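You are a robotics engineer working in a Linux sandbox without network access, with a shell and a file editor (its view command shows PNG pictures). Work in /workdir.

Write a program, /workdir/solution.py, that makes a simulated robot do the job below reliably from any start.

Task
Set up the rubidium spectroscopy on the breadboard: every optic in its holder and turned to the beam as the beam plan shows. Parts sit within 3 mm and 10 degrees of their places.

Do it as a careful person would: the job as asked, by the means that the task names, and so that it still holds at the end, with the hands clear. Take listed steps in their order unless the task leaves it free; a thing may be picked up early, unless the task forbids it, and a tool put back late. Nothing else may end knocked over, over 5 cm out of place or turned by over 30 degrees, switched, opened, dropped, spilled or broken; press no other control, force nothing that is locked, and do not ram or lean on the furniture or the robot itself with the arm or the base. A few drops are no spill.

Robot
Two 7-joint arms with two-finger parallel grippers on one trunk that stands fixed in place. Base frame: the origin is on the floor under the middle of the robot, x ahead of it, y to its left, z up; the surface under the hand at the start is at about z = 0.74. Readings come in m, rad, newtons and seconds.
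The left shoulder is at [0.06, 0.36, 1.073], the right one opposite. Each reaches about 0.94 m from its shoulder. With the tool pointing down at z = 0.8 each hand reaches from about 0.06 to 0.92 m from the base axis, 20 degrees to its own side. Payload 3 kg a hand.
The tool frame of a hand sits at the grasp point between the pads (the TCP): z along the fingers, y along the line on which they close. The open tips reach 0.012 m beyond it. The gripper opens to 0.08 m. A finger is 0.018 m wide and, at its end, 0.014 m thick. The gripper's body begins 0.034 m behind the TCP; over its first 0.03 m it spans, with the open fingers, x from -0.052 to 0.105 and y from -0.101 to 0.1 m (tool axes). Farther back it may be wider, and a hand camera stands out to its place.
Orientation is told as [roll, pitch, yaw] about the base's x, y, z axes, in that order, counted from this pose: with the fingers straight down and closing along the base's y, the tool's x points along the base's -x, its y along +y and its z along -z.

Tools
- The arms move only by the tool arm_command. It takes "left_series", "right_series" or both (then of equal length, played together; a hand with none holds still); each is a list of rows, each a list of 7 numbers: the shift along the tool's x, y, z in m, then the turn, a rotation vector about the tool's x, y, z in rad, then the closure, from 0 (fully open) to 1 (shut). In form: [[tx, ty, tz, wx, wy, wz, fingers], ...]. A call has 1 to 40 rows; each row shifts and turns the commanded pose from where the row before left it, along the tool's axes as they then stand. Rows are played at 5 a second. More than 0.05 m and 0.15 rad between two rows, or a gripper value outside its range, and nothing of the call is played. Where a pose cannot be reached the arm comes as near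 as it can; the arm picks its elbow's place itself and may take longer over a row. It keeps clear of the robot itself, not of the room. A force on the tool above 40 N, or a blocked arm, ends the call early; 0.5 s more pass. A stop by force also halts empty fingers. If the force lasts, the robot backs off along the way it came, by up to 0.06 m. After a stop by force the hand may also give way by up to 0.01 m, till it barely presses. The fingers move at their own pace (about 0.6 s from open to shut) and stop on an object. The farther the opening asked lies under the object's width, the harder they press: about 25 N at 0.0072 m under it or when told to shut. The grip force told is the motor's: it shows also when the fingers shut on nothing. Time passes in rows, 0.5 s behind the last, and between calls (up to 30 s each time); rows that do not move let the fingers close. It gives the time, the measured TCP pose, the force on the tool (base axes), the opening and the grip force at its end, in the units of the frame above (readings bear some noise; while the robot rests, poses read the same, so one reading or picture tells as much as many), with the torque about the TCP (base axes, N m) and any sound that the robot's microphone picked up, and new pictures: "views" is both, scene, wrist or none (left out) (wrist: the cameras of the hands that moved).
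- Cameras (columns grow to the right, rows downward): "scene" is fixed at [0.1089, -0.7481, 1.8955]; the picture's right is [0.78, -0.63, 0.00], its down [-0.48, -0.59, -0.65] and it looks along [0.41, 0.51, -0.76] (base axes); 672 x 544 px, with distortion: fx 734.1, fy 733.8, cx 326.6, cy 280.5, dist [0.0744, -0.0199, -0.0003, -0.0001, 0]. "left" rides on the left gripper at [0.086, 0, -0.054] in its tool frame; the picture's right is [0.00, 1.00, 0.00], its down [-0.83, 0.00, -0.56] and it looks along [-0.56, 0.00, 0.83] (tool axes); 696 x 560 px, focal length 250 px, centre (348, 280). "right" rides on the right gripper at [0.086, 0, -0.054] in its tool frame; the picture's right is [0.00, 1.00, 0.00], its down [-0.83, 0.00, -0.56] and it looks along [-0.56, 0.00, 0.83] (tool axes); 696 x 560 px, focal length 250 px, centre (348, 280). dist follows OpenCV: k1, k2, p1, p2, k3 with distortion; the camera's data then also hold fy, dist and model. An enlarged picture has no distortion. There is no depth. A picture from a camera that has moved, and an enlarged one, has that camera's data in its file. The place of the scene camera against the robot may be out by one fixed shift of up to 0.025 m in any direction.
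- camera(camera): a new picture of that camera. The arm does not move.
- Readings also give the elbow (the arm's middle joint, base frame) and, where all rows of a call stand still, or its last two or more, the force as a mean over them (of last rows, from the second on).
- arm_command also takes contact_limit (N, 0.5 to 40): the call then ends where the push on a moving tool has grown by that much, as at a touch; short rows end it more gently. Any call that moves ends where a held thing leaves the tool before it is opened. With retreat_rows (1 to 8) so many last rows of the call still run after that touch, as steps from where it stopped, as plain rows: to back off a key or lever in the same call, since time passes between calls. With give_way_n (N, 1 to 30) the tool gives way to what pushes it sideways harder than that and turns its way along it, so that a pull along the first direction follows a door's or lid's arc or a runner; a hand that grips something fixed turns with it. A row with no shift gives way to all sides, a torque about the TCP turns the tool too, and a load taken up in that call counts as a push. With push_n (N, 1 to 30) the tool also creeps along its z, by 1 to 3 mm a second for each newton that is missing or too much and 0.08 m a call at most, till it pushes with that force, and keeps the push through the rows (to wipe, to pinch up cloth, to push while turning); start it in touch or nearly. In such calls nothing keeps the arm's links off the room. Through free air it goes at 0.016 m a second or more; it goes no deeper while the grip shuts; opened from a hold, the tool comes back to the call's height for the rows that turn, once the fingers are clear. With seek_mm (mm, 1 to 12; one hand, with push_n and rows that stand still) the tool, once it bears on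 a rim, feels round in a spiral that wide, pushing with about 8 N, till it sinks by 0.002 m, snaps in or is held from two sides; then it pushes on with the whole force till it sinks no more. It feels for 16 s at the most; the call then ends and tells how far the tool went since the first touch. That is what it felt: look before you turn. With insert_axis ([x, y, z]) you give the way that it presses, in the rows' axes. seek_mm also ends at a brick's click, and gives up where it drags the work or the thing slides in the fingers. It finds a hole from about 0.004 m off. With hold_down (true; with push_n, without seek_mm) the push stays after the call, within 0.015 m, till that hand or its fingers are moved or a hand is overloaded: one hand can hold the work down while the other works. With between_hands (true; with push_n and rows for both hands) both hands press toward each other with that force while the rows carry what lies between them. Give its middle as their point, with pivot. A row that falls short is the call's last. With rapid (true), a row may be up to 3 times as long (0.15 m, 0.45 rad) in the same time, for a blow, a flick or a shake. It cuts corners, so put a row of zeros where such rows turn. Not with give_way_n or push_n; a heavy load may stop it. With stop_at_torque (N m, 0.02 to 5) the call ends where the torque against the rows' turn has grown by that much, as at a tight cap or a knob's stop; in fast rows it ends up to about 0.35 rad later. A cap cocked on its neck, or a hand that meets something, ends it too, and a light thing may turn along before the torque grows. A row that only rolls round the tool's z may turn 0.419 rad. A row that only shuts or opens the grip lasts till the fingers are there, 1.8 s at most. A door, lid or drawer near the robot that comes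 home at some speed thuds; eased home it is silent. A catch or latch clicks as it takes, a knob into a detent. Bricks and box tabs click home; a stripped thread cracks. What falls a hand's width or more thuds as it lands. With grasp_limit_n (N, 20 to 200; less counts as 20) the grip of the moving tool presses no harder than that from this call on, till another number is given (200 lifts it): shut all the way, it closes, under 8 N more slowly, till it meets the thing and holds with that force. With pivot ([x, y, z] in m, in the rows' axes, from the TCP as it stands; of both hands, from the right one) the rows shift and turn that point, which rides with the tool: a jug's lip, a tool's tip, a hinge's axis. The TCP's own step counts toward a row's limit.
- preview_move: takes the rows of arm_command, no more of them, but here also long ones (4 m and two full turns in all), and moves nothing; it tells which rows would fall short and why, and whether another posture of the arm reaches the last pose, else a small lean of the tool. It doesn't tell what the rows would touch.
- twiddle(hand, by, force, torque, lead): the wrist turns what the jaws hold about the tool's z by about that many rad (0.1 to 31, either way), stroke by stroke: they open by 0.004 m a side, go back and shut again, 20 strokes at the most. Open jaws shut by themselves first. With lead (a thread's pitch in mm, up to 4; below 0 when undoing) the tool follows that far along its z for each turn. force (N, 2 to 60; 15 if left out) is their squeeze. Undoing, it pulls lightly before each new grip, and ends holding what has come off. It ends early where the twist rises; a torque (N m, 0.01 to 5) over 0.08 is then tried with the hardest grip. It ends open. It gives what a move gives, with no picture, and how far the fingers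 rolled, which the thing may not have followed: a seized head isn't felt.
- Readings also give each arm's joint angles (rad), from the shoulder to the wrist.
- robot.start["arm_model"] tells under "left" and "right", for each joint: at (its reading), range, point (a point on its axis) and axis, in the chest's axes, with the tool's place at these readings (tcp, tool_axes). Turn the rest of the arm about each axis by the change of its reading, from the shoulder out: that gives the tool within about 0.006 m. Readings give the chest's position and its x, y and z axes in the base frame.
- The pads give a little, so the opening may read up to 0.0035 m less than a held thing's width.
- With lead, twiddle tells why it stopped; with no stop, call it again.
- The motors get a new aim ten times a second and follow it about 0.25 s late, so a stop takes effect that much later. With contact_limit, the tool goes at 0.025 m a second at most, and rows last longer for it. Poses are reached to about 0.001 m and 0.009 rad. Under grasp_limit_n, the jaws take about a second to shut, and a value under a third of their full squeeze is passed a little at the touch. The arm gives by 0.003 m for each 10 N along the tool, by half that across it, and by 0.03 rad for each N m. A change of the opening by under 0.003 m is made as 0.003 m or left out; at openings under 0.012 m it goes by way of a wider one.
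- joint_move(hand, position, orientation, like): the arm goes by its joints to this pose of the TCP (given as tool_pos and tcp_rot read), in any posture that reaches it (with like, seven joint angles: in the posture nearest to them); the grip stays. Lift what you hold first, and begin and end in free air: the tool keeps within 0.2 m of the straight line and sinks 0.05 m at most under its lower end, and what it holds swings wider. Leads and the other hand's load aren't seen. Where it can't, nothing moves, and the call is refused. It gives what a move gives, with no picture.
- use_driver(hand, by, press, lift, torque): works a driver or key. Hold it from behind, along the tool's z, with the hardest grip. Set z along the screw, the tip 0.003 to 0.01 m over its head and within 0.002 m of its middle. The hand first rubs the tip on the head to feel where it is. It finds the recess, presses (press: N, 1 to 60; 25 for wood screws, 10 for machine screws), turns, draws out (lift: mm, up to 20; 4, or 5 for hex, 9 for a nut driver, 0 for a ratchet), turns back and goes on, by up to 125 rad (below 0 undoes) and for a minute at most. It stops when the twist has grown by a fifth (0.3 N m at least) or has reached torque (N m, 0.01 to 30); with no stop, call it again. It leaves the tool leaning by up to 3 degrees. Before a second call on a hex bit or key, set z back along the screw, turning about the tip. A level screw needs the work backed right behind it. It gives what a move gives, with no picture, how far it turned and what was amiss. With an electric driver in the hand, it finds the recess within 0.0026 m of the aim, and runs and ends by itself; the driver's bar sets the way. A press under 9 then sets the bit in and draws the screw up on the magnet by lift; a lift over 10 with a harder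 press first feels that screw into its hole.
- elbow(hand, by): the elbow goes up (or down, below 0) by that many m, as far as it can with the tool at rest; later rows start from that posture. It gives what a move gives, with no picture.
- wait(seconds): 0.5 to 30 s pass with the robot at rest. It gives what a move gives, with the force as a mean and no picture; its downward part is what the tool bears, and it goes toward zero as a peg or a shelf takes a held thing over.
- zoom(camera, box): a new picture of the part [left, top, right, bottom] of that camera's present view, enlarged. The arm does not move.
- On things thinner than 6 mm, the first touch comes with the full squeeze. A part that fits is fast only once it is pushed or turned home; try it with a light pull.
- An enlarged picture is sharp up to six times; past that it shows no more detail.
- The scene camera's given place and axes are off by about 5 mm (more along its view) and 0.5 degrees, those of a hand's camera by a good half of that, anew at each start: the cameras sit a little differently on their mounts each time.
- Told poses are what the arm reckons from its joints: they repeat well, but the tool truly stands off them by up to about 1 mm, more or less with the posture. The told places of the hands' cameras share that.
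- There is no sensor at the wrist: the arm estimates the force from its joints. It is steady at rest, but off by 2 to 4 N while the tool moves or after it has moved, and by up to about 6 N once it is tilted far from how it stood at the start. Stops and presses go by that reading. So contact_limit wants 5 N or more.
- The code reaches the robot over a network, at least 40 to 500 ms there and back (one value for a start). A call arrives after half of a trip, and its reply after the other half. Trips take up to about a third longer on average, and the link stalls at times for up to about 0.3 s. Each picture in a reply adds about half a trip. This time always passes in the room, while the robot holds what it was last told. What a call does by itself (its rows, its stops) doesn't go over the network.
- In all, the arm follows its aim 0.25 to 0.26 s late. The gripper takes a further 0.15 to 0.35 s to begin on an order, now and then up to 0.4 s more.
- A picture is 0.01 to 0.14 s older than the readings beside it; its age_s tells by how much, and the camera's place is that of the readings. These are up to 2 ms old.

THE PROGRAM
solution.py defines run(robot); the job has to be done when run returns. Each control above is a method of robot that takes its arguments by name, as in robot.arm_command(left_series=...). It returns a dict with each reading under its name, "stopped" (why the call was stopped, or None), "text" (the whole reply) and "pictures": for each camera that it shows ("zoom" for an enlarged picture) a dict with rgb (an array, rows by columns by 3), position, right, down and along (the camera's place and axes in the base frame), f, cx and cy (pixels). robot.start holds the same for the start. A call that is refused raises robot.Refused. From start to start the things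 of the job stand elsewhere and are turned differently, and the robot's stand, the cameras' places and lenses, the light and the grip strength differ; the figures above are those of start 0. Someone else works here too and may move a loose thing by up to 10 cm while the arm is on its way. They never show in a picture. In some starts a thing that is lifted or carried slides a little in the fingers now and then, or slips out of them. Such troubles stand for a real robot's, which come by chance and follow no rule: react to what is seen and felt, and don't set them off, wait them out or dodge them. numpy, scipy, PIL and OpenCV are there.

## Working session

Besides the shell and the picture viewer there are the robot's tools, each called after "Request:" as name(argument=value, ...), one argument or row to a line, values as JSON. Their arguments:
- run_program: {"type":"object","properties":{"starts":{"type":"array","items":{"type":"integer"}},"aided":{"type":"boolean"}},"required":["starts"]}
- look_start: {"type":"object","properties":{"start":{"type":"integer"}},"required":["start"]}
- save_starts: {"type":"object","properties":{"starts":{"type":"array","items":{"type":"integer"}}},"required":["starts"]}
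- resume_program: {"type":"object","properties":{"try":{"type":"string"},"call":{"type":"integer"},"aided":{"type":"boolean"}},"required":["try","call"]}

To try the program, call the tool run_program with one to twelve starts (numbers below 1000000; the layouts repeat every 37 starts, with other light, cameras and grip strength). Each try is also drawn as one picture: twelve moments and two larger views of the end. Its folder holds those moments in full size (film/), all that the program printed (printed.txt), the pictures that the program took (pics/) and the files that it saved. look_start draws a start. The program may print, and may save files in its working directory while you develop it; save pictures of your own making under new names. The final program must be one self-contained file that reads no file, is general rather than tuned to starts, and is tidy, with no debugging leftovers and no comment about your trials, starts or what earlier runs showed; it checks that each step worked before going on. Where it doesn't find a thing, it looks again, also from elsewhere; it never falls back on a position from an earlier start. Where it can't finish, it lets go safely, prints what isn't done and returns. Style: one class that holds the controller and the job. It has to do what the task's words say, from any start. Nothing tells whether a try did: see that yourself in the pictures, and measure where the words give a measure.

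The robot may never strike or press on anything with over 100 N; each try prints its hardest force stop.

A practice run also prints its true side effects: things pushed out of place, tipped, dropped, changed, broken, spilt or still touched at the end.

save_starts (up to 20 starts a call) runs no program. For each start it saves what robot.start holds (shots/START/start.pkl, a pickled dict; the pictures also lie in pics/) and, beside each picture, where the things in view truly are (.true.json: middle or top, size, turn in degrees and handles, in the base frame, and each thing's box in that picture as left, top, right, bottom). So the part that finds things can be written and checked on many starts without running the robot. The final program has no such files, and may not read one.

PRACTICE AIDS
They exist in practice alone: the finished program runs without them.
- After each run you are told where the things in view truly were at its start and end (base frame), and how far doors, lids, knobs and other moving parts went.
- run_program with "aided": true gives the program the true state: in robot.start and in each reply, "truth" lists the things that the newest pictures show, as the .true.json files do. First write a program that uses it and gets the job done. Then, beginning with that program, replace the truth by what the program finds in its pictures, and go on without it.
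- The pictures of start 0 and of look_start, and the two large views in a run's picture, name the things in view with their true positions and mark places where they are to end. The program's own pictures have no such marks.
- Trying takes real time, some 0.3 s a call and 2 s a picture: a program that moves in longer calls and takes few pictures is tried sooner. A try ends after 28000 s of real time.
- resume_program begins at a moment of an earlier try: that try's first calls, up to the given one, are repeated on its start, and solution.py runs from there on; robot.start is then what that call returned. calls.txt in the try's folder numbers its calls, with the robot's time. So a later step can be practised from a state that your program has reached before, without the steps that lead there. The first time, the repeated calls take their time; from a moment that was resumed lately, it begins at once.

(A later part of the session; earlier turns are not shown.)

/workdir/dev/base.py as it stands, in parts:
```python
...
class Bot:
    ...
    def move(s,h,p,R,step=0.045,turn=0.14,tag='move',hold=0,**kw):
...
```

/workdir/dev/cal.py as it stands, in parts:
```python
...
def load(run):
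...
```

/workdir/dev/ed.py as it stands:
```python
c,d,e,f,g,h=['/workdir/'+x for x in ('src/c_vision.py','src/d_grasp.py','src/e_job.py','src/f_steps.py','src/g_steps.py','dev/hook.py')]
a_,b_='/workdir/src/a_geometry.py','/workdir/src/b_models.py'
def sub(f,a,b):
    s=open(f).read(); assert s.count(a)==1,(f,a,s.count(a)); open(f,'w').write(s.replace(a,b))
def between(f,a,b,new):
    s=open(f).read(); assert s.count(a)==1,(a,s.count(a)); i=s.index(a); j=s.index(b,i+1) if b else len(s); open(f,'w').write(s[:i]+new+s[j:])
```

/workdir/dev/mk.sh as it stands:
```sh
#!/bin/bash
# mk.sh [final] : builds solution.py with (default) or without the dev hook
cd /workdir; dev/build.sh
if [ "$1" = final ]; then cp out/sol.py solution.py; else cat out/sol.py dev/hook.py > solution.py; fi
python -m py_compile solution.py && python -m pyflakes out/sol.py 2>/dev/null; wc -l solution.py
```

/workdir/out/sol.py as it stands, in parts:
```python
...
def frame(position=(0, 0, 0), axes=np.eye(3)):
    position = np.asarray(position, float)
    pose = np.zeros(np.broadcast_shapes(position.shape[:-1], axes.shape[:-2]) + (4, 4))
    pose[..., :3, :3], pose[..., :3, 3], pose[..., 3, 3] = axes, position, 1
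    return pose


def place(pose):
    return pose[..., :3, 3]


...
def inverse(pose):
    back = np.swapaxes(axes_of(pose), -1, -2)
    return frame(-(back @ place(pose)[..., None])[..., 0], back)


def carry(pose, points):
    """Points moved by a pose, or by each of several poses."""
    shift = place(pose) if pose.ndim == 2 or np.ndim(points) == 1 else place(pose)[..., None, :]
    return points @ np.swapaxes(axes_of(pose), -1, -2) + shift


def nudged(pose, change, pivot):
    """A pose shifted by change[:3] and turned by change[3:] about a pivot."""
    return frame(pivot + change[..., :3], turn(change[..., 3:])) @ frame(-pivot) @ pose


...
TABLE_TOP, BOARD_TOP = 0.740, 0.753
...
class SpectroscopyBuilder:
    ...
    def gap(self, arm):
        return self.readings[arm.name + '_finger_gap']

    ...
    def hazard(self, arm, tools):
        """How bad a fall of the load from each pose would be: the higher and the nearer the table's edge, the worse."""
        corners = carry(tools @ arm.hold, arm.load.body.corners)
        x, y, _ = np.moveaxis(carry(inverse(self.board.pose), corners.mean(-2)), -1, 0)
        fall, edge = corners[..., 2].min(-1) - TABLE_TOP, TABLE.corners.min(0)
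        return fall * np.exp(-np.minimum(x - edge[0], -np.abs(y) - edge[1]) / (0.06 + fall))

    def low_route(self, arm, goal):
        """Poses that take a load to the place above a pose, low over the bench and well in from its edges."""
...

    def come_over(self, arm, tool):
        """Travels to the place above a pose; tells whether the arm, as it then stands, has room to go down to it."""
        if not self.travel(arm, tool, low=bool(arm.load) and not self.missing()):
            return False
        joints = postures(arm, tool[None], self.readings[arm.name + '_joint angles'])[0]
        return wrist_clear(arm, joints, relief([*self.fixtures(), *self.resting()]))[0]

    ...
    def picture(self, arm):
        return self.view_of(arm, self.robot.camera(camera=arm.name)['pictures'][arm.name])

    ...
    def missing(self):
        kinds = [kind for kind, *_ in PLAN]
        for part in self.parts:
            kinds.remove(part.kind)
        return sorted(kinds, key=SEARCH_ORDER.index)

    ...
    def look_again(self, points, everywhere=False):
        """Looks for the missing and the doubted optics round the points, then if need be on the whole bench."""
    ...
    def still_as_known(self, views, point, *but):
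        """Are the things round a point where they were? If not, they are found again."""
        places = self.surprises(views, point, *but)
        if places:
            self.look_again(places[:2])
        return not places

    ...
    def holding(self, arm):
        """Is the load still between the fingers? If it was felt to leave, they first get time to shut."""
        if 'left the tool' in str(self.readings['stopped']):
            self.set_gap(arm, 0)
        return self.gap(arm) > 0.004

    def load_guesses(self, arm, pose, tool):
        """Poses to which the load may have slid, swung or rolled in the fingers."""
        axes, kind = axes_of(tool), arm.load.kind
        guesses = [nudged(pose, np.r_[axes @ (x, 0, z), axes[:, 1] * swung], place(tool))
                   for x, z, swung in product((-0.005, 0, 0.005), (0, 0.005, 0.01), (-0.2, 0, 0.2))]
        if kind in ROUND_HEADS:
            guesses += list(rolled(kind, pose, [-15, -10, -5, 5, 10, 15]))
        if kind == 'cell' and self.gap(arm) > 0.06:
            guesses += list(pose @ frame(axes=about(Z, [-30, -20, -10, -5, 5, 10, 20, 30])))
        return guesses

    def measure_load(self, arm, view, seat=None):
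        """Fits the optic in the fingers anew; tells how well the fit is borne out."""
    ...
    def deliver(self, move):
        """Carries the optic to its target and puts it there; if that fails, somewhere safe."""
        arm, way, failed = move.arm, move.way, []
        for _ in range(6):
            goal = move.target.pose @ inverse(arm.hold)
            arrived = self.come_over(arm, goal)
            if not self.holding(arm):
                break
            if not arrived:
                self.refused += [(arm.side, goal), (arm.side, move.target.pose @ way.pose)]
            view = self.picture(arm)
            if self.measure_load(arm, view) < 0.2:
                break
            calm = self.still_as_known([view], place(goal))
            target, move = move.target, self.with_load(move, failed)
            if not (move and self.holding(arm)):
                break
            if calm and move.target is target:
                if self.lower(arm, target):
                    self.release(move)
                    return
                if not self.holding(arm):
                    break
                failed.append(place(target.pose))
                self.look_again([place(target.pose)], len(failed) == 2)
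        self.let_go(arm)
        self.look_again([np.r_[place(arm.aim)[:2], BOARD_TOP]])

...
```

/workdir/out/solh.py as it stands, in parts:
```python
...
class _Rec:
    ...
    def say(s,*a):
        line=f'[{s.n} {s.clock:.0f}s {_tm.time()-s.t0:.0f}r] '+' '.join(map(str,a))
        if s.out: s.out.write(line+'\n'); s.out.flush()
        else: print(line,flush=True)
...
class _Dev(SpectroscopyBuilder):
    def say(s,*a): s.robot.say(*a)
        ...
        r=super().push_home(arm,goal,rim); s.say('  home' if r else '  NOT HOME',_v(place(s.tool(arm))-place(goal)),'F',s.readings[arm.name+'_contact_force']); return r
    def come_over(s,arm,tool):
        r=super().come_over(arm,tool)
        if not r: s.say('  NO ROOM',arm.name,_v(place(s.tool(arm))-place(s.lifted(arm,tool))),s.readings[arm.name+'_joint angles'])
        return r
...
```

```bash
cd /workdir; grep "  load s0.[0-3]\|  load s0.4[0-5]" runs/01[3468]*/log.txt | cut -c6-150 | head -40; python - <<'E'
import json,glob,collections
c=collections.Counter()
for f in glob.glob('/workdir/shots/*/pics/*scene*.true.json'):
    d=json.load(open(f)); d=d if isinstance(d,list) else d.get('things',d)
    for t in d: c[t['name']]+=1
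print(c)
E
```

```text
013_start4/log.txt:[221 418s 637r]   load s0.38 d (-0.4 0.0 0.0) (0.3 1.0 -0.3) gap33.4 ERR(-0.6 -1.3 -0.6) y0 t1/4
014_start0/log.txt:[387 768s 1069r]   load s0.34 d (-0.6 -0.0 -0.2) (0.1 -0.5 -0.5) gap37.8 ERR(-3.9 1.4 -14.3) y0 t90/119
014_start3/log.txt:[226 434s 654r]   load s0.39 d (0.3 0.1 -2.1) (-0.1 12.1 0.1) gap19.4 ERR(-3.1 0.1 2.0) y-0 t12/2
014_start3/log.txt:[233 459s 693r]   load s0.31 d (-0.1 -0.0 -0.1) (-0.0 0.3 0.1) gap19.4 ERR(0.9 -0.3 -1.5) y0 t0/2
016_start12/log.txt:[115 233s 588r]   load s0.38 d (0.3 -0.0 0.2) (0.0 -13.9 -0.1) gap19.8 ERR(90.3 129.0 128.7) y-122 t14/52
016_start12/log.txt:[117 245s 605r]   load s0.36 d (-4.6 0.0 -0.2) (-0.4 10.0 -0.3) gap0.0 ERR(514.0 198.7 769.1) y-116 t10/90
016_start13/log.txt:[86 166s 439r]   load s0.28 d (-1.6 -0.0 -0.2) (-4.7 -1.4 0.0) gap26.5 ERR(32.9 38.7 149.1) y12 t5/79
018_start8/log.txt:[373 847s 1104r]   load s0.38 d (-2.2 0.0 -0.8) (-0.0 -1.7 -0.0) gap16.9 ERR(3.2 2.8 28.6) y1 t2/4
Counter({'mirror mount': 48, 'post stand': 23, 'rubidium vapour cell': 12, 'blue waveplate': 12, 'orange photodiode': 12, 'white iris': 12, 'purple filter holder': 12, 'splitter cube': 12, 'green lens holder': 12, 'red beam collimator': 12, 'yellow waveplate': 12, 'beam dump': 12})
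```

```bash
cd /workdir/dev && cat > /tmp/p.py <<'E'
from ed import *
sub(e,'''    def come_over(self, arm, tool):''','''    def come_over(self, arm, tool, low=False):''')
sub(e,'''low=bool(arm.load) and not self.missing()):''','''low):''')
between(g,'''        for _ in range(6):
            goal = move.target.pose''','''            target, move = move.target''','''        for attempt in range(6):
            goal = move.target.pose @ inverse(arm.hold)
            arrived = self.come_over(arm, goal, low=not (attempt or self.missing()))
            bumped = self.readings['stopped']
            if not self.holding(arm) or self.gap(arm) < way.width - 0.007:
                break
            view = self.picture(arm)
            if self.measure_load(arm, view) < 0.2:
                break
            if bumped:
                self.look_again([np.r_[place(arm.aim)[:2], BOARD_TOP]])
            elif not arrived:
                self.refused += [(arm.side, goal), (arm.side, move.target.pose @ way.pose)]
            calm = arrived and self.still_as_known([view], place(goal))
''')
sub(g,'''        guesses = [nudged(pose, np.r_[axes @ (x, 0, z), axes[:, 1] * swung], place(tool))
                   for x, z, swung in product((-0.005, 0, 0.005), (0, 0.005, 0.01), (-0.2, 0, 0.2))]
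''','''        guesses = [nudged(pose, np.r_[axes @ (x, 0, z), axes[:, 1] * swung], place(tool))
                   for x, z, swung in product((-0.005, 0, 0.005), (0, 0.005, 0.01), (-0.2, 0, 0.2))]
        guesses += [frame(-Z * sunk) @ pose for sunk in (0.015, 0.02, 0.025)]
''')
sub(h,'''    def come_over(s,arm,tool):
        r=super().come_over(arm,tool)
''','''    def low_route(s,arm,goal):
        W=super().low_route(arm,goal); A=np.array(W); fall=(carry(A@arm.hold,arm.load.body.corners)[...,2].min(-1)-0.74)*1e3
        s.say(f'  route rows{len(W)} fall {fall[0]:.0f} {fall.max():.0f} {fall[-1]:.0f} haz{s.hazard(arm,A).max()*1e3:.0f}'); return W
    def come_over(s,arm,tool,low=False):
        r=super().come_over(arm,tool,low)
''')
E
PYTHONPATH=. python /tmp/p.py && ./mk.sh && cat ../src/c_vision.py | head -260
```

```text
2099 solution.py


# ---------------------------------------------------------------- pictures

def project(view, points):
    """Pixels and depths of base-frame points in a view."""
    local = (points - place(view.pose)) @ axes_of(view.pose)
    depth = np.maximum(local[..., 2], 1e-3)
    return local[..., :2] / depth[..., None] * view.f + view.centre, depth


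def sample(image, pixels, border=0.0):
    flat = pixels.reshape(-1, 2).astype(np.float32)
    grid = np.resize(flat, (len(flat) // 1024 + 1, 1024, 2))
    values = cv2.remap(image, grid, None, cv2.INTER_LINEAR, borderValue=(border,) * 4)
    return values.reshape(-1, *image.shape[2:])[:len(flat)].reshape(pixels.shape[:-1] + image.shape[2:])


def blur(image, sigma):
    return cv2.GaussianBlur(image, (0, 0), sigma)


def paint(canvas, view, pose, solids, value):
    """Draws solids into a canvas of the view's size."""
    for one in solids:
        pixels, depth = project(view, carry(pose, one.corners))
        if depth.min() < 0.01:
            pixels, depth = project(view, carry(pose, np.r_[one.corners, one.edges[:, :3], one.skin[:, :3]]))
        if (depth >= 0.01).sum() > 2:
            cv2.fillConvexPoly(canvas, cv2.convexHull(pixels[depth >= 0.01].round().astype(np.int32)), value)


def develop(picture, mount, blockers):
    """A view from a picture; blockers are the poses and solids of the hand that hides some of it."""
    left, _, right = np.linalg.svd(np.array([picture['right'], picture['down'], picture['along']]).T)
    told = frame(picture['position'], left @ right)
    rgb = picture['rgb'].astype(np.float32)
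    view = Record(told=told, pose=told @ mount, f=picture['f'], centre=np.array([picture['cx'], picture['cy']]) - 0.5,
                  log=blur(np.log(rgb + 14), 0.9), shade=None)
    covered = np.zeros(rgb.shape[:2], np.uint8)
    for pose, solids in blockers:
        paint(covered, view, pose, solids, 1)
    view.open = 1 - cv2.dilate(covered, np.ones((int(view.f / 20),) * 2, np.uint8))
    return view


def shades(view):
    red, green, blue = cv2.split(view.log)
    return np.dstack([(red + green + blue) / 3, red - green, blue - green])


def likeness(shade, tone):
    """How well each pixel agrees with a colour, from 0 to 1."""
    bright, *chroma = TONES[tone]
    strength = np.hypot(*chroma)
    way = np.array(chroma) / strength if strength > 0.25 else np.array([-0.5, 0.87])
    spreads = {'steel': 0.6, 'black': 0.35, 'grey': 0.3, 'silver': 0.35}.get(tone, 0.55), \
        0.11 + 0.2 * strength, 0.06 + 0.1 * strength
    basis = np.array([[1, 0, 0], [0, *way], [0, -way[1], way[0]]]) / np.array(spreads)[:, None]
    apart = cv2.transform(shade, np.c_[basis, -basis @ TONES[tone]])
    if tone == 'black':
        apart[..., 0] = np.maximum(apart[..., 0], 0)
    return np.exp(-0.5 * cv2.transform(apart * apart, np.ones((1, 3))))


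def explain(view, fixtures):
    """Works out a view's colours and where it shows nothing but the bare table, board, stands or cards."""
    floors = ('table', 'board', 'white', 'card')
    label = np.full(view.open.shape, len(floors) + 1, np.uint8)
    for thing in fixtures:
        plate, face = thing.body.solids[0], CARD_FACE
        if thing.body is not CARD:
            face = frame(Z * plate.corners[:, 2].max()) @ np.diag([1, 1, 0, 1])
        paint(label, view, thing.pose, [plate], 0)
        paint(label, view, thing.pose @ face, [plate], 1 + floors.index(plate.tone))
    for thing in fixtures:
        paint(label, view, thing.pose, thing.body.solids[1:], 0)
    view.clear = cv2.erode(view.open * (label > 0), np.ones((3, 3), np.uint8))
    label[label > len(floors)] = 0
    view.bare = cv2.erode(view.open * (label > 0), np.ones((3, 3), np.uint8))
    apart = shades(view) - np.array([(0, 0, 0)] + [TONES[floor] for floor in floors], np.float32)[label]
    seen = apart[::4, ::4][(view.bare * (label < 4))[::4, ::4] > 0]
    light = np.median(seen, 0) if len(seen) > 20 else np.median(apart[::4, ::4], (0, 1))
    view.shade = shades(view) - light
    apart -= light
    small, local = apart[::4, ::4], np.zeros_like(apart[::4, ::4])
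    for _ in range(3):
        weight = view.bare[::4, ::4] / (1 + (((small - local) / np.float32([0.25, 0.06, 0.07])) ** 2).sum(2)) ** 2
        for floor in range(1, len(floors) + 1):
            own = (label[::4, ::4] == floor)
            share = (weight * own).astype(np.float32)
            sigma = view.f / 50
            local[own] = (blur(small * share[..., None], sigma) / (blur(share, sigma) + 0.003)[..., None])[own]
    apart -= np.repeat(np.repeat(local, 4, 0), 4, 1)[:len(label), :label.shape[1]]
    apart /= np.float32([0.28, 0.06, 0.07])
    view.plain = np.exp(-0.5 * cv2.transform(apart * apart, np.ones((1, 3))))


def evidence(view, kind, others):
    """Maps of how far each pixel speaks for each of an optic's colours, with the other optics masked out."""
    clear = view.clear.copy()
    for other in others:
        paint(clear, view, other.pose, other.body.solids, 0)
    clear = cv2.erode(clear, np.ones((2, 2), np.uint8)).astype(np.float32)
    bare, maps = clear * view.bare, []
    for tone in palette(kind):
        like, vivid = likeness(view.shade, tone), np.hypot(*TONES[tone][1:]) > 0.3 and tone != 'brass'
        maps.append(bare * (like - view.plain - 0.05 * float(vivid)) / (like + view.plain + 0.1))
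    return Record(pose=view.pose, f=view.f, centre=view.centre, log=view.log, open=view.open, clear=clear, bare=bare,
                  maps=np.array(maps))


def shows(view, point, margin=0.015):
    """Is a point in the picture, with some room round it, and not behind the hand?"""
    pixels, depth = project(view, point + margin * np.r_[[[0, 0, 0]], axes_of(view.pose).T[:2], -axes_of(view.pose).T[:2]])
    return depth[0] > 0.03 and sample(view.open, pixels).sum() >= 4


def best_views(views, point, most=6):
    near = [view for view in views if shows(view, point)]
    return sorted(near, key=lambda view: length(place(view.pose) - point) / view.f)[:most]


# ---------------------------------------------------------------- matching models to pictures

SIGHTS = unit(np.array([[np.cos(2.4 * k), np.sin(2.4 * k), np.tan(np.arcsin((k + 0.5) / 100 - 1))] for k in range(200)]))


def palette(kind):
    return sorted(set(SHAPES[kind].tones) - {'glass'})


@lru_cache(None)
def aspects(kind):
    """An optic's visible skin and outline as seen along each of SIGHTS."""
    body, table = SHAPES[kind], []
    skin, owner = (rows[body.tones[body.skin_owner] != 'glass'] for rows in (body.skin, body.skin_owner))
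    for sight in SIGHTS:
        eye = body.centre + 0.25 * sight
        area = skin[:, 6] * np.maximum((skin[:, 3:6] * unit(eye - skin[:, :3])).sum(1), 0)
        front = area > 0
        area[front] *= ~hidden(body, skin[front, :3], owner[front], eye)
        spots = evenly(area, 60)
        points, across, rim = outline(body, eye, 200)
        edges = evenly(rim + 0.3, 60)
        table.append((skin[spots, :3], np.searchsorted(palette(kind), body.tones[owner[spots]]), area.sum(),
                      points[edges], across[edges]))
    spots, tones, area, points, across = map(np.array, zip(*table))
    return Record(spots=spots, tones=tones, area=area / area.mean(), points=points, across=across)


@lru_cache(None)
def resting_ways(kind):
    """The poses, other than upright, in which an optic can lie on a flat top, with its head over the origin."""
    body = SHAPES[kind]
    hull = ConvexHull(body.corners)
    gaps = -(hull.equations[:, :3] @ body.centre + hull.equations[:, 3])
    feet = body.centre + hull.equations[:, :3] * gaps[:, None]
    stable = np.flatnonzero((feet @ hull.equations[:, :3].T + hull.equations[:, 3]).max(1) < 1e-5)
    downs, ways = [] if kind == 'cell' else [-Z], []
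    for face in stable[np.argsort(gaps[stable])]:
        down = hull.equations[face, :3]
        twins = [down, down * (-1, -1, 1)] if kind in TWO_WAYS else [down]
        if all(twin @ other < 0.85 for twin in twins for other in downs):
            downs.append(down)
            ways.append(frame(Z * (gaps[face] - down @ (body.head - body.centre)), swing(down, -Z)) @ frame(-body.head))
    return np.array(ways[:1 if kind == 'cell' else 6])


def rate(kind, poses, clues, reach, excuse=0.7):
    """How well an optic in each pose agrees with the pictures' colours and edges; what can't be seen is excused."""
    seen, total, weight = aspects(kind), np.zeros(len(poses)), 0.0
    for clue in clues:
        eye = carry(inverse(poses), place(clue.pose)) - SHAPES[kind].centre
        sight = (eye @ SIGHTS.T).argmax(1)
        size = np.array(clue.open.shape[::-1])
        pixels = project(clue, carry(poses, seen.spots[sight]))[0].round().astype(int).clip(0, size - 1)
        column, row = np.moveaxis(pixels, -1, 0)
        inside = (row > 0) & (column > 0) & (row < size[1] - 1) & (column < size[0] - 1)
        colour = (clue.maps[seen.tones[sight], row, column] * inside).mean(1) * np.sqrt(seen.area[sight])
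        inner, outer = (project(clue, carry(poses, seen.points[sight] + side * reach * seen.across[sight]))[0]
                        for side in (-1, 1))
        step = ((sample(clue.log, inner) - sample(clue.log, outer)) ** 2).sum(2)
        clear = sample(clue.clear, inner) * sample(clue.open, outer)
        edge = (clear * (step / (step + 0.08) - 0.3)).mean(1) / 0.7
        unseen = 1 - (clear + clue.bare[row, column] * inside).mean(1) / 2
        sharpness = min(clue.f / length(eye).mean(), 1500.0)
        total = total + sharpness * (colour + edge) / 2
        weight = weight + sharpness * (1 - excuse * unseen)
    return total / (weight + 500)


def edges_near(view, pixels, normals, spread):
    """How far the picture's edges lie from the pixels along their normals, and how sure that is."""
    reach = int(np.ceil(2.5 * np.median(spread))) + 2
    steps = np.arange(-reach, reach + 1.0)
    profile = sample(view.log, pixels[:, None] + normals[:, None] * steps[:, None], np.nan)
    slope = np.nan_to_num(length(profile[:, 2:] - profile[:, :-2]))
    before, here, after = slope[:, :-2], slope[:, 1:-1], slope[:, 2:]
    peak = (here > before) & (here >= after)
    at = steps[2:-2] + peak * 0.5 * (before - after) / np.minimum(before - 2 * here + after, -1e-6)
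    weight = peak * here ** 2 / (here ** 2 + 0.15 ** 2) * np.exp(-0.5 * (at / spread[:, None]) ** 2)
    total = weight.sum(1)
    return (weight * at).sum(1) / (total + 1e-9), total / (total + 0.3) * sample(view.open, pixels)


def refine(body, pose, views, slack, scales=(2, 2, 1.2, 1.2, 0.7, 0.7, 0.4, 0.4), axes=np.eye(3)):
    """Pulls a body's outline onto the edges in the views. Slack: how far it may shift and turn along the axes."""
    change, pivot, fitted, support = np.zeros(6), carry(pose, body.centre), pose, 0.0
    spring = np.kron(np.eye(2), axes) / np.array(slack)
    for scale in scales:
        stiffness = spring @ spring.T
        pull, trust = -stiffness @ change, []
        for view in views:
            points, across, rim = outline(body, carry(inverse(fitted), place(view.pose)))
            if not len(points):
                continue
            points, across = carry(fitted, points), across @ axes_of(fitted).T
            pixels, depth = project(view, points)
            stride = (project(view, points + across * 1e-4)[0] - pixels) / 1e-4
            offset, sure = edges_near(view, pixels, unit(stride), np.clip(scale * MM * view.f / depth, 0.8, 25))
            sure *= depth > 0.02
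            trust.append(sure[sample(view.open, pixels) > 0])
            lever = np.c_[across, np.cross(points - pivot - change[:3], across)]
            weight = sure * np.where(rim, 0.2, 0.1) / (scale * MM + depth / view.f) ** 2
            stiffness += lever.T @ (lever * weight[:, None])
            pull += lever.T @ (weight * offset / np.maximum(length(stride), 1))
        change += 1.3 * np.linalg.solve(stiffness, pull)
        fitted, trust = nudged(pose, change, pivot), np.concatenate([[0.0], *trust])
        support = trust.mean()
    return fitted, support


def grid_over(xs, ys, z):
    return np.stack(np.broadcast_arrays(xs[:, None], ys, z), -1)


def top_view(views, images, points, least=0.5):
    """The mean of the views' images at the given points."""
    total = count = 0.0
    for view, image in zip(views, images):
        pixels = project(view, points)[0]
        seen = sample(view.open, pixels)
        total, count = total + sample(image, pixels) * seen, count + seen
    return (total / (count + least)).astype(np.float32)


def best_match(picture, points, stencil, turns):
    """The place and turn at which a stencil (x, y and weight of each of its points) best matches a top view."""
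    cell, found = length(points[1, 0] - points[0, 0]), []
    half = int(length(stencil[:, :2]).max() / cell) + 1
    for degrees in turns:
        kernel = np.zeros((2 * half + 1,) * 2, np.float32)
        cells = (stencil[:, :2] @ about(Z, degrees)[:2, :2].T / cell).round().astype(int) + half
        np.add.at(kernel, tuple(cells.T), stencil[:, 2] / np.abs(stencil[:, 2]).sum())
        match = cv2.filter2D(picture, -1, kernel, borderType=cv2.BORDER_CONSTANT)
        found.append((match.max(), degrees, np.unravel_index(match.argmax(), match.shape)))
    score, degrees, index = max(found)
    return frame(points[index], about(Z, degrees)), score
```

Request:
run_program(
  starts=[8,12,13,6],
  aided=true,
)

```text
start 8: the program ran to its end; ended at 1484 s after 680 calls; force stops 0; side effects: none; picture: runs/019_start8/film.png
truly, at the start (base frame, m): rubidium vapour cell middle [0.838, -0.075, 0.76], turned 12.0 degrees; blue waveplate middle [0.641, 0.439, 0.746], turned 153.0 degrees; mirror mount middle [0.601, 0.063, 0.791], turned 94.0 degrees; orange photodiode middle [0.642, 0.2, 0.785], turned -72.0 degrees; white iris middle [0.592, 0.274, 0.789], turned -22.0 degrees; mirror mount middle [0.831, 0.12, 0.778], turned -153.0 degrees; purple filter holder middle [0.83, -0.019, 0.777], turned 109.0 degrees; splitter cube middle [0.71, 0.092, 0.786], turned -24.0 degrees; green lens holder middle [0.841, -0.261, 0.778], turned -55.0 degrees; mirror mount middle [0.526, -0.205, 0.778], turned -106.0 degrees; red beam collimator middle [0.63, -0.137, 0.789], turned -96.0 degrees; yellow waveplate middle [0.745, -0.148, 0.791], turned 116.0 degrees; mirror mount middle [0.511, -0.058, 0.778], turned -26.0 degrees; beam dump middle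 [0.634, -0.03, 0.787], turned -142.0 degrees; post stand middle [0.684, 0.314, 0.755], turned -95.0 degrees
truly, at the end (base frame, m): rubidium vapour cell middle [0.684, -0.048, 0.816], turned 90.0 degrees; blue waveplate middle [0.685, 0.085, 0.797], turned 180.0 degrees; mirror mount middle [0.68, 0.15, 0.797], turned 45.0 degrees; orange photodiode middle [0.607, -0.144, 0.804], turned -180.0 degrees; white iris middle [0.78, 0.075, 0.797], turned 0.0 degrees; mirror mount middle [0.786, 0.151, 0.797], turned -44.0 degrees; purple filter holder middle [0.685, -0.17, 0.796], turned 1.0 degrees; splitter cube middle [0.685, 0.025, 0.792], turned -180.0 degrees; green lens holder middle [0.607, -0.06, 0.797], turned 0.0 degrees; mirror mount middle [0.685, -0.233, 0.797], turned 180.0 degrees; red beam collimator middle [0.78, -0.035, 0.795], turned -180.0 degrees; yellow waveplate middle [0.685, -0.12, 0.797], turned 180.0 degrees; mirror mount middle [0.601, 0.031, 0.797], turned 45.0 degrees; beam dump middle [0.742, 0.025, 0.793], turned -90.0 degrees
All optics are in place.
calls 680 pics 208 clock 1483.5 real 2102 MB 989

start 12: the program ran to its end; ended at 713 s after 406 calls; force stops 0; side effects: none; picture: runs/019_start12/film.png
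truly, at the start (base frame, m): rubidium vapour cell middle [0.655, -0.127, 0.765], turned 177.0 degrees; blue waveplate middle [0.529, 0.395, 0.789], turned 111.0 degrees; mirror mount middle [0.48, 0.25, 0.77], turned -147.0 degrees; orange photodiode middle [0.481, 0.479, 0.785], turned 41.0 degrees; white iris middle [0.432, 0.198, 0.791], turned -9.0 degrees; mirror mount middle [0.409, 0.515, 0.778], turned -38.0 degrees; purple filter holder middle [0.676, 0.093, 0.777], turned 28.0 degrees; splitter cube middle [0.672, 0.489, 0.773], turned -179.0 degrees; green lens holder middle [0.363, -0.211, 0.778], turned 177.0 degrees; mirror mount middle [0.592, -0.073, 0.791], turned -67.0 degrees; red beam collimator middle [0.393, 0.083, 0.776], turned -47.0 degrees; yellow waveplate middle [0.476, -0.128, 0.791], turned -79.0 degrees; mirror mount middle [0.522, -0.377, 0.751], turned 168.0 degrees; beam dump middle [0.632, -0.353, 0.774], turned 6.0 degrees; post stand middle [0.525, -0.262, 0.755], turned -90.0 degrees; post stand middle [0.525, 0.356, 0.755], turned -89.0 degrees
truly, at the end (base frame, m): rubidium vapour cell middle [0.536, 0.052, 0.816], turned 90.0 degrees; blue waveplate middle [0.535, 0.185, 0.797], turned -1.0 degrees; mirror mount middle [0.636, 0.251, 0.797], turned -45.0 degrees; orange photodiode middle [0.457, -0.044, 0.804], turned 180.0 degrees; white iris middle [0.63, 0.175, 0.797], turned 0.0 degrees; mirror mount middle [0.529, 0.251, 0.797], turned 45.0 degrees; purple filter holder middle [0.535, -0.07, 0.796], turned -180.0 degrees; splitter cube middle [0.535, 0.125, 0.792], turned -89.0 degrees; green lens holder middle [0.457, 0.04, 0.797], turned 179.0 degrees; mirror mount middle [0.535, -0.133, 0.797], turned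 179.0 degrees; red beam collimator middle [0.63, 0.065, 0.795], turned -179.0 degrees; yellow waveplate middle [0.535, -0.02, 0.797], turned -1.0 degrees; mirror mount middle [0.451, 0.131, 0.797], turned 45.0 degrees; beam dump middle [0.592, 0.125, 0.793], turned -90.0 degrees
All optics are in place.
calls 406 pics 122 clock 713.2 real 1078 MB 1004

start 13: the program ran to its end; ended at 1307 s after 687 calls; force stops 0; side effects: none; picture: runs/019_start13/film.png
truly, at the start (base frame, m): rubidium vapour cell middle [0.805, -0.067, 0.753], turned -133.0 degrees; blue waveplate middle [0.624, 0.538, 0.778], turned 7.0 degrees; mirror mount middle [0.621, 0.323, 0.791], turned 142.0 degrees; orange photodiode middle [0.499, 0.369, 0.785], turned 50.0 degrees; white iris middle [0.505, 0.074, 0.778], turned -147.0 degrees; mirror mount middle [0.779, 0.503, 0.789], turned -13.0 degrees; purple filter holder middle [0.582, 0.148, 0.79], turned -21.0 degrees; splitter cube middle [0.668, 0.205, 0.786], turned -73.0 degrees; green lens holder middle [0.523, -0.296, 0.778], turned -171.0 degrees; mirror mount middle [0.439, -0.209, 0.778], turned -89.0 degrees; red beam collimator middle [0.688, 0.078, 0.789], turned -173.0 degrees; yellow waveplate middle [0.604, 0.062, 0.791], turned -22.0 degrees; mirror mount middle [0.756, 0.117, 0.791], turned 12.0 degrees; beam dump middle [0.548, -0.173, 0.785], turned -136.0 degrees; post stand middle [0.6, -0.196, 0.755], turned -89.0 degrees; spectroscopy leaflet middle [0.955, -0.175, 0.873], turned -93.0 degrees
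truly, at the end (base frame, m): rubidium vapour cell middle [0.636, 0.102, 0.816], turned 90.0 degrees; blue waveplate middle [0.635, 0.235, 0.797], turned -180.0 degrees; mirror mount middle [0.629, 0.301, 0.797], turned 45.0 degrees; orange photodiode middle [0.557, 0.006, 0.804], turned -180.0 degrees; white iris middle [0.73, 0.225, 0.797], turned 180.0 degrees; mirror mount middle [0.736, 0.301, 0.797], turned -45.0 degrees; purple filter holder middle [0.635, -0.02, 0.796], turned 178.0 degrees; splitter cube middle [0.635, 0.175, 0.792], turned -90.0 degrees; green lens holder middle [0.557, 0.09, 0.797], turned -180.0 degrees; mirror mount middle [0.635, -0.083, 0.797], turned 179.0 degrees; red beam collimator middle [0.73, 0.116, 0.795], turned -180.0 degrees; yellow waveplate middle [0.635, 0.03, 0.797], turned 0.0 degrees; mirror mount middle [0.551, 0.181, 0.797], turned 45.0 degrees; beam dump middle [0.692, 0.175, 0.793], turned -90.0 degrees
All optics are in place.
calls 687 pics 203 clock 1307.2 real 2019 MB 1004

start 6: the program ran to its end; ended at 1421 s after 673 calls; force stops 0; side effects: none; picture: runs/019_start6/film.png
truly, at the start (base frame, m): rubidium vapour cell middle [0.552, 0.022, 0.765], turned -70.0 degrees; blue waveplate middle [0.509, 0.504, 0.789], turned -43.0 degrees; mirror mount middle [0.599, 0.553, 0.778], turned 94.0 degrees; orange photodiode middle [0.659, 0.352, 0.756], turned -80.0 degrees; white iris middle [0.45, 0.241, 0.778], turned -120.0 degrees; mirror mount middle [0.701, 0.429, 0.789], turned -116.0 degrees; purple filter holder middle [0.56, 0.478, 0.788], turned -88.0 degrees; splitter cube middle [0.753, 0.187, 0.773], turned 168.0 degrees; green lens holder middle [0.413,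 0.041, 0.746], turned -67.0 degrees; mirror mount middle [0.741, -0.077, 0.778], turned 28.0 degrees; red beam collimator middle [0.608, 0.109, 0.789], turned 138.0 degrees; yellow waveplate middle [0.547, -0.313, 0.778], turned 165.0 degrees; mirror mount middle [0.409, -0.228, 0.789], turned 31.0 degrees; beam dump middle [0.641, 0.008, 0.787], turned 43.0 degrees; post stand middle [0.579, 0.445, 0.755], turned -88.0 degrees; post stand middle [0.552, -0.202, 0.755], turned -87.0 degrees
truly, at the end (base frame, m): rubidium vapour cell middle [0.584, 0.102, 0.816], turned -90.0 degrees; blue waveplate middle [0.585, 0.235, 0.797], turned 179.0 degrees; mirror mount middle [0.686, 0.301, 0.797], turned -45.0 degrees; orange photodiode middle [0.507, 0.006, 0.804], turned 179.0 degrees; white iris middle [0.68, 0.225, 0.797], turned 178.0 degrees; mirror mount middle [0.579, 0.301, 0.797], turned 45.0 degrees; purple filter holder middle [0.585, -0.02, 0.796], turned 180.0 degrees; splitter cube middle [0.585, 0.175, 0.792], turned -90.0 degrees; green lens holder middle [0.507, 0.09, 0.797], turned 0.0 degrees; mirror mount middle [0.585, -0.083, 0.797], turned 180.0 degrees; red beam collimator middle [0.68, 0.115, 0.795], turned -180.0 degrees; yellow waveplate middle [0.585, 0.03, 0.797], turned -179.0 degrees; mirror mount middle [0.501, 0.181, 0.797], turned 45.0 degrees; beam dump middle [0.642, 0.175, 0.793], turned -90.0 degrees
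All optics are in place.
calls 673 pics 202 clock 1421.3 real 2049 MB 996
```

```bash
cd /workdir && cp solution.py out/v019.py; for s in 8 13; do echo == $s; grep -v "  meas\|  seat\|  load s0.[4-9]\|  home\|  grip True\|  put\|  check\|  route" runs/019_start$s/log.txt | cut -c1-170; done
```

```text
== 8
[30 57s 183r] STOCK board (685.2 -38.8 753.0) missing [] ['coll50', 'phot46', 'yell55', 'lens41', 'cube41', 'filt45', 'blue40', 'cell36', 'mirr55', 'mirr52', 'mirr43', 'm
[30 57s 199r] MOVE cube>socket left c1.9 w34 g49 lean0/0 from(710.5 93.2 753.6) t15
[53 133s 265r] MOVE cell>floor right c2.0 w25 g40 lean31/45 from(838.2 -73.0 759.9) t4
[75 188s 325r] MOVE blue waveplate>socket left c2.0 w38 g52 lean32/64 from(624.3 405.8 747.3) t2
[100 250s 396r] MOVE filter>socket right c0.8 w36 g51 lean30/30 from(830.1 -17.2 740.3) t3
[118 300s 444r] STOPPED arm_command stopped in row 2 (right hand): it sank and bears again, or is held from two sides; the commanded pose is now the measured one
[118 300s 444r]   SEEK (-0.4 3.6 -20.2) ): it sank and bears again, or is held fro
[125 316s 464r] STOPPED arm_command stopped in row 2 (right hand): it sank and bears again, or is held from two sides; the commanded pose is now the measured one
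[125 316s 464r]   SEEK (-0.7 3.4 -20.0) ): it sank and bears again, or is held fro
[134 332s 488r]   LOWER FAILED
[134 332s 488r]   LOOK AGAIN ['(631.3 -449.8 751.0)'] False
[166 390s 575r]   LOWER FAILED
[166 390s 575r]   LOOK AGAIN ['(604.5 -383.0 750.9)'] True
[205 461s 703r] STOCK board (685.2 -38.8 753.0) missing [] ['coll50', 'phot46', 'yell55', 'lens41', 'cube41', 'filt45', 'blue40', 'cell36', 'mirr55', 'mirr52', 'mirr43', 
[214 497s 747r] STOPPED arm_command stopped in row 2 (right hand): it sank and bears again, or is held from two sides; the commanded pose is now the measured one
[214 497s 747r]   SEEK (-2.9 2.8 -20.1) ): it sank and bears again, or is held fro
[219 505s 761r]   touch (0.2 -0.3 1.5) F [-0.4, -0.3, 1.0] stopped in row 2 (right hand): the force
[220 510s 768r] STOPPED arm_command stopped in row 2 (right hand): it sank and bears again, or is held from two sides; the commanded pose is now the measured one
[220 510s 768r]   SEEK (-2.5 3.3 -19.9) ): it sank and bears again, or is held fro
[227 526s 791r] STOPPED arm_command stopped in row 2 (right hand): it sank and bears again, or is held from two sides; the commanded pose is now the measured one
[227 526s 791r]   SEEK (-3.1 3.1 -20.3) ): it sank and bears again, or is held fro
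[230 530s 799r]   LOWER FAILED
[230 530s 799r]   LOOK AGAIN ['(674.8 -355.1 751.0)'] False
[241 548s 835r]   LET GO filter gap35.6 (677.2 -357.3 918.8)
[243 558s 845r]   touch (0.5 0.2 60.4) F [-0.3, 1.1, 1.7] stopped in row 3 (right hand): the force
[245 561s 850r]   LOOK AGAIN ['(659.6 -492.6 753.0)'] False
[253 572s 867r]    now cell (567.9 -568.6 752.4) up1.00 s0.36 shifted ERR(0.9 1.4 -0.6) y0 t0/6
[253 572s 867r]    now filter (657.7 -491.6 740.4) up1.00 s0.36 new ERR(0.7 1.4 0.4) y-0 t0/0
[253 572s 876r] MOVE collimator>HOME right c0.5 w30 g45 lean15/15 from(635.2 -136.6 753.5) t9
[271 618s 944r] STOPPED arm_command stopped in row 2 (right hand): it sank and bears again, or is held from two sides; the commanded pose is now the measured one
[271 618s 944r]   SEEK (-0.1 -0.3 -21.6) ): it sank and bears again, or is held fro
[277 626s 960r] MOVE iris>HOME left c0.1 w38 g52 lean15/15 from(592.1 274.5 751.5) t0
[300 677s 1023r] MOVE mirror>HOME left c0.6 w38 g53 lean15/15 from(827.4 127.7 740.5) t0
[322 721s 1079r] MOVE dump>HOME left c0.4 w23 g38 lean0/0 from(633.3 -27.5 753.2) t1
[344 765s 1140r] MOVE cube>HOME left c1.7 w34 g42 lean0/0 from(573.6 360.0 751.8) t1
[355 787s 1165r] STOPPED arm_command stopped in row 4 (left hand): the held thing left the tool; the commanded pose is now the measured one
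[355 787s 1165r]   NO ROOM left (-45.8 270.3 -60.0) [-0.991, 0.972, 1.208, 2.011, -1.107, 1.044, 1.108]
[356 788s 1166r]   LET GO cube gap0.0 (639.3 295.6 856.4)
[358 792s 1169r]   LOOK AGAIN ['(639.3 295.5 753.0)'] False
[366 803s 1194r]    now cube (607.9 333.7 783.4) up-0.34 s0.38 new ERR(0.2 0.2 1.1) y90 t110/109
[366 803s 1215r] MOVE blue waveplate>socket left c0.1 w38 g52 lean0/0 from(648.0 354.5 751.2) t21
[389 864s 1277r] MOVE cube>floor left c5.2 w34 g49 lean10/14 from(607.9 333.7 783.4) t9
[404 903s 1320r]   touch (-0.0 1.0 2.4) F [0.0, -0.4, 0.9] stopped in row 2 (left hand): the force 
[408 908s 1330r] MOVE cube>socket left c4.2 w34 g49 lean61/45 from(697.7 513.9 768.4) t3
[432 957s 1390r] MOVE cube>HOME left c1.7 w34 g42 lean0/0 from(567.0 288.5 751.0) t4
[454 1002s 1443r] MOVE cell>HOME right c0.0 w25 g40 lean0/0 from(567.9 -568.6 752.4) t0
[477 1050s 1512r] MOVE mirror>HOME left c0.1 w38 g53 lean0/0 from(608.9 64.4 753.2) t1
[500 1096s 1579r] MOVE blue waveplate>HOME left c0.0 w38 g52 lean0/0 from(800.3 341.0 751.0) t1
[522 1136s 1637r] MOVE yellow waveplate>HOME right c0.0 w38 g52 lean1/0 from(745.6 -146.5 753.2) t1
[540 1190s 1708r]   SEEK (0.1 2.0 -22.5) 
[546 1198s 1723r] MOVE filter>HOME right c0.1 w36 g51 lean0/0 from(657.7 -491.6 740.4) t1
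[568 1242s 1787r] MOVE mirror>HOME right c0.1 w38 g53 lean0/0 from(517.9 -202.3 740.3) t1
[590 1286s 1849r] MOVE mirror>HOME left c0.1 w38 g53 lean0/0 from(507.4 -64.3 740.2) t1
[613 1334s 1920r] MOVE lens>HOME right c0.2 w38 g52 lean15/15 from(841.3 -259.5 740.8) t0
[636 1386s 1989r] MOVE photodiode>HOME left c0.7 w32 g47 lean30/30 from(642.6 200.3 741.1) t1
== 13
[30 43s 144r] STOCK board (635.3 110.0 753.0) missing [] ['coll55', 'phot43', 'yell53', 'lens42', 'cube44', 'filt45', 'blue46', 'cell43', 'mirr52', 'mirr47', 'mirr46', 'm
[30 43s 168r] MOVE mirror>socket left c0.1 w38 g53 lean0/0 from(758.5 109.2 752.8) t24
[53 113s 237r] MOVE collimator>HOME left c1.0 w30 g38 lean0/0 from(689.8 73.4 753.2) t1
[75 143s 276r] MOVE iris>HOME left c0.0 w38 g52 lean0/0 from(505.5 73.9 740.4) t1
[97 176s 320r] MOVE mirror>HOME left c0.1 w38 g53 lean0/0 from(777.0 495.7 750.9) t1
[119 209s 373r] MOVE dump>HOME left c0.1 w23 g38 lean0/0 from(547.4 -171.9 751.0) t2
[141 246s 418r] MOVE cube>HOME left c1.8 w20 g35 lean0/0 from(668.7 205.2 754.2) t0
[163 280s 458r] MOVE cell>HOME right c1.2 w25 g40 lean15/15 from(805.4 -67.5 752.1) t0
[201 338s 539r]   LOWER FAILED
[201 338s 539r]   LOOK AGAIN ['(635.3 102.0 816.0)'] False
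[215 363s 577r]   touch (-0.3 -0.1 1.6) F [-1.0, 0.0, 1.9] stopped in row 3 (right hand): the force
[219 368s 586r] MOVE cell>HOME right c0.0 w25 g40 lean0/0 from(515.9 -420.1 752.4) t3
[241 408s 636r] MOVE mirror>HOME left c0.1 w38 g53 lean0/0 from(626.2 328.7 752.7) t0
[253 431s 660r] STOPPED arm_command stopped in row 13 (left hand): the held thing left the tool; the commanded pose is now the measured one
[253 431s 660r]   NO ROOM left (31.2 33.8 -60.3) [-0.648, 0.597, 0.724, 1.988, -0.567, 0.77, -0.216]
[254 432s 661r]   LET GO mirror gap0.0 (663.1 332.3 864.1)
[256 434s 663r]   LOOK AGAIN ['(663.1 332.1 753.0)'] False
[264 441s 680r]    now mirror (694.1 379.1 760.2) up0.02 s0.52 new ERR(0.8 -0.8 -1.8) y0 t89/90
[264 441s 705r] MOVE mirror>socket left c0.1 w38 g53 lean0/0 from(730.1 295.1 759.0) t25
[287 497s 767r] MOVE mirror>socket left c1.4 w38 g53 lean29/60 from(694.1 379.1 760.2) t3
[311 542s 830r] MOVE mirror>HOME left c0.1 w38 g53 lean0/0 from(562.3 -160.7 751.0) t1
[321 560s 851r] STOPPED arm_command stopped in row 6 (left hand): the held thing left the tool; the commanded pose is now the measured one
[321 560s 851r]   NO ROOM left (-171.6 -454.1 -74.3) [0.925, 0.799, -0.159, 1.463, 0.147, 0.895, -0.841]
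[322 560s 852r]   LET GO mirror gap0.0 (561.2 -156.2 849.9)
[324 563s 854r]   LOOK AGAIN ['(561.1 -156.1 753.0)'] False
[333 578s 880r]    now mirror (561.8 -161.4 750.9) up1.00 s0.38 new ERR(0.6 -1.3 -0.1) y-0 t0/0
[333 578s 882r] MOVE mirror>HOME left c0.1 w38 g53 lean0/0 from(561.8 -161.4 750.9) t1
[357 625s 951r] MOVE mirror>HOME left c0.1 w38 g53 lean0/0 from(520.1 480.5 751.0) t1
[379 658s 1004r] MOVE blue waveplate>HOME left c0.0 w38 g52 lean0/0 from(623.7 538.1 740.0) t1
[390 675s 1026r] STOPPED arm_command stopped in row 12 (left hand): the held thing left the tool; the commanded pose is now the measured one
[390 675s 1026r]   NO ROOM left (62.6 106.1 -36.9) [0.173, 0.499, -0.154, 1.871, 0.098, 0.78, -1.585]
[391 676s 1027r]   LET GO blue waveplate gap0.0 (697.8 341.5 888.4)
[392 677s 1028r]   LOOK AGAIN ['(697.8 341.6 753.0)'] False
[400 684s 1047r]    now blue waveplate (681.3 362.3 745.7) up0.12 s0.51 new ERR(0.6 -0.4 -0.8) y-1 t83/83
[400 684s 1078r] DRAG blue waveplate left lean30 at(735.5 345.9 776.3) by(-19.3 5.2 0.0) t31
[406 726s 1107r]   touch (1.2 0.7 8.3) F [4.2, 2.7, 0.8] stopped in row 3 (left hand): the force 
[409 731s 1112r]   LOOK AGAIN ['(719.1 352.2 751.6)'] False
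[417 739s 1128r]   GONE blue waveplate 4 sc0.03 sup0.28 ERR(20.6 -4.4 0.2) y-1 t83/83
[417 739s 1138r]    now blue waveplate (661.8 368.2 745.8) up0.10 s0.49 new ERR(0.7 0.1 -0.3) y-2 t84/83
[417 739s 1169r] DRAG blue waveplate left lean15 at(716.0 345.9 774.0) by(-20.0 0.0 0.0) t31
[422 780s 1194r]   touch (0.6 0.6 9.2) F [2.6, 1.2, 0.8] stopped in row 3 (left hand): the force 
[425 785s 1199r]   LOOK AGAIN ['(698.7 353.7 750.9)'] False
[433 792s 1213r]   GONE blue waveplate 4 sc0.02 sup0.29 ERR(19.7 -0.9 -0.3) y-1 t84/84
[433 792s 1221r]    now blue waveplate (642.1 367.8 747.0) up0.09 s0.47 new ERR(0.3 -0.6 0.3) y0 t85/84
[433 792s 1253r] DRAG blue waveplate left lean15 at(696.7 346.5 774.1) by(-20.0 0.0 0.0) t32
[438 834s 1275r]   touch (-0.3 -0.2 9.0) F [2.5, 0.5, 1.6] stopped in row 3 (left hand): the force 
[441 839s 1279r]   LOOK AGAIN ['(679.4 354.2 751.3)'] False
[449 846s 1293r]   GONE blue waveplate 4 sc0.02 sup0.26 ERR(16.3 -1.6 0.3) y0 t85/84
[449 846s 1301r]    now blue waveplate (625.6 369.4 747.2) up0.08 s0.47 new ERR(-0.3 -0.6 0.0) y-0 t86/84
[449 846s 1339r] DRAG blue waveplate left lean15 at(680.0 347.2 773.6) by(-20.0 0.0 0.0) t38
[454 887s 1364r]   touch (0.2 0.9 9.2) F [2.2, 0.9, 0.4] stopped in row 3 (left hand): the force 
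[457 892s 1369r]   LOOK AGAIN ['(662.7 355.0 750.9)'] False
[465 900s 1383r]   GONE blue waveplate 4 sc-0.01 sup0.24 ERR(18.7 0.4 0.0) y-0 t86/84
[465 900s 1392r]    now blue waveplate (606.1 369.0 748.6) up0.06 s0.45 new ERR(-0.7 0.4 1.0) y0 t86/84
[465 900s 1419r] MOVE blue waveplate>floor left c4.1 w38 g52 lean20/0 from(606.1 369.0 748.6) t27
[480 964s 1485r]   touch (0.6 0.3 0.7) F [1.5, 0.8, 1.4] stopped in row 2 (left hand): the force 
[484 968s 1494r] MOVE blue waveplate>socket left c1.8 w38 g52 lean30/60 from(514.7 602.1 746.3) t2
[503 1008s 1553r] STOPPED arm_command stopped in row 2 (left hand): it sank and bears again, or is held from two sides; the commanded pose is now the measured one
[503 1008s 1553r]   SEEK (2.6 -0.4 -20.0) : it sank and bears again, or is held from
[509 1014s 1564r] MOVE blue waveplate>HOME left c0.0 w38 g52 lean0/0 from(517.3 408.5 751.0) t1
[531 1050s 1618r] MOVE yellow waveplate>HOME left c0.4 w38 g52 lean15/15 from(605.3 62.9 753.5) t0
[553 1083s 1671r] MOVE filter>HOME left c1.1 w36 g44 lean0/0 from(582.3 148.6 753.9) t1
[575 1120s 1728r] MOVE mirror>HOME left c0.1 w38 g53 lean0/0 from(431.8 -209.3 739.6) t0
[597 1155s 1785r] MOVE mirror>HOME left c0.1 w38 g53 lean0/0 from(485.5 -161.7 750.6) t1
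[619 1190s 1842r] MOVE lens>HOME right c0.0 w38 g52 lean0/0 from(524.1 -296.2 739.8) t1
[637 1226s 1894r] STOPPED arm_command stopped in row 2 (right hand): it sank and bears again, or is held from two sides; the commanded pose is now the measured one
[637 1226s 1894r]   SEEK (0.0 -0.5 -21.9) ): it sank and bears again, or is held fro
[643 1233s 1905r] MOVE photodiode>HOME left c0.3 w32 g47 lean15/15 from(499.2 368.1 740.4) t1
```

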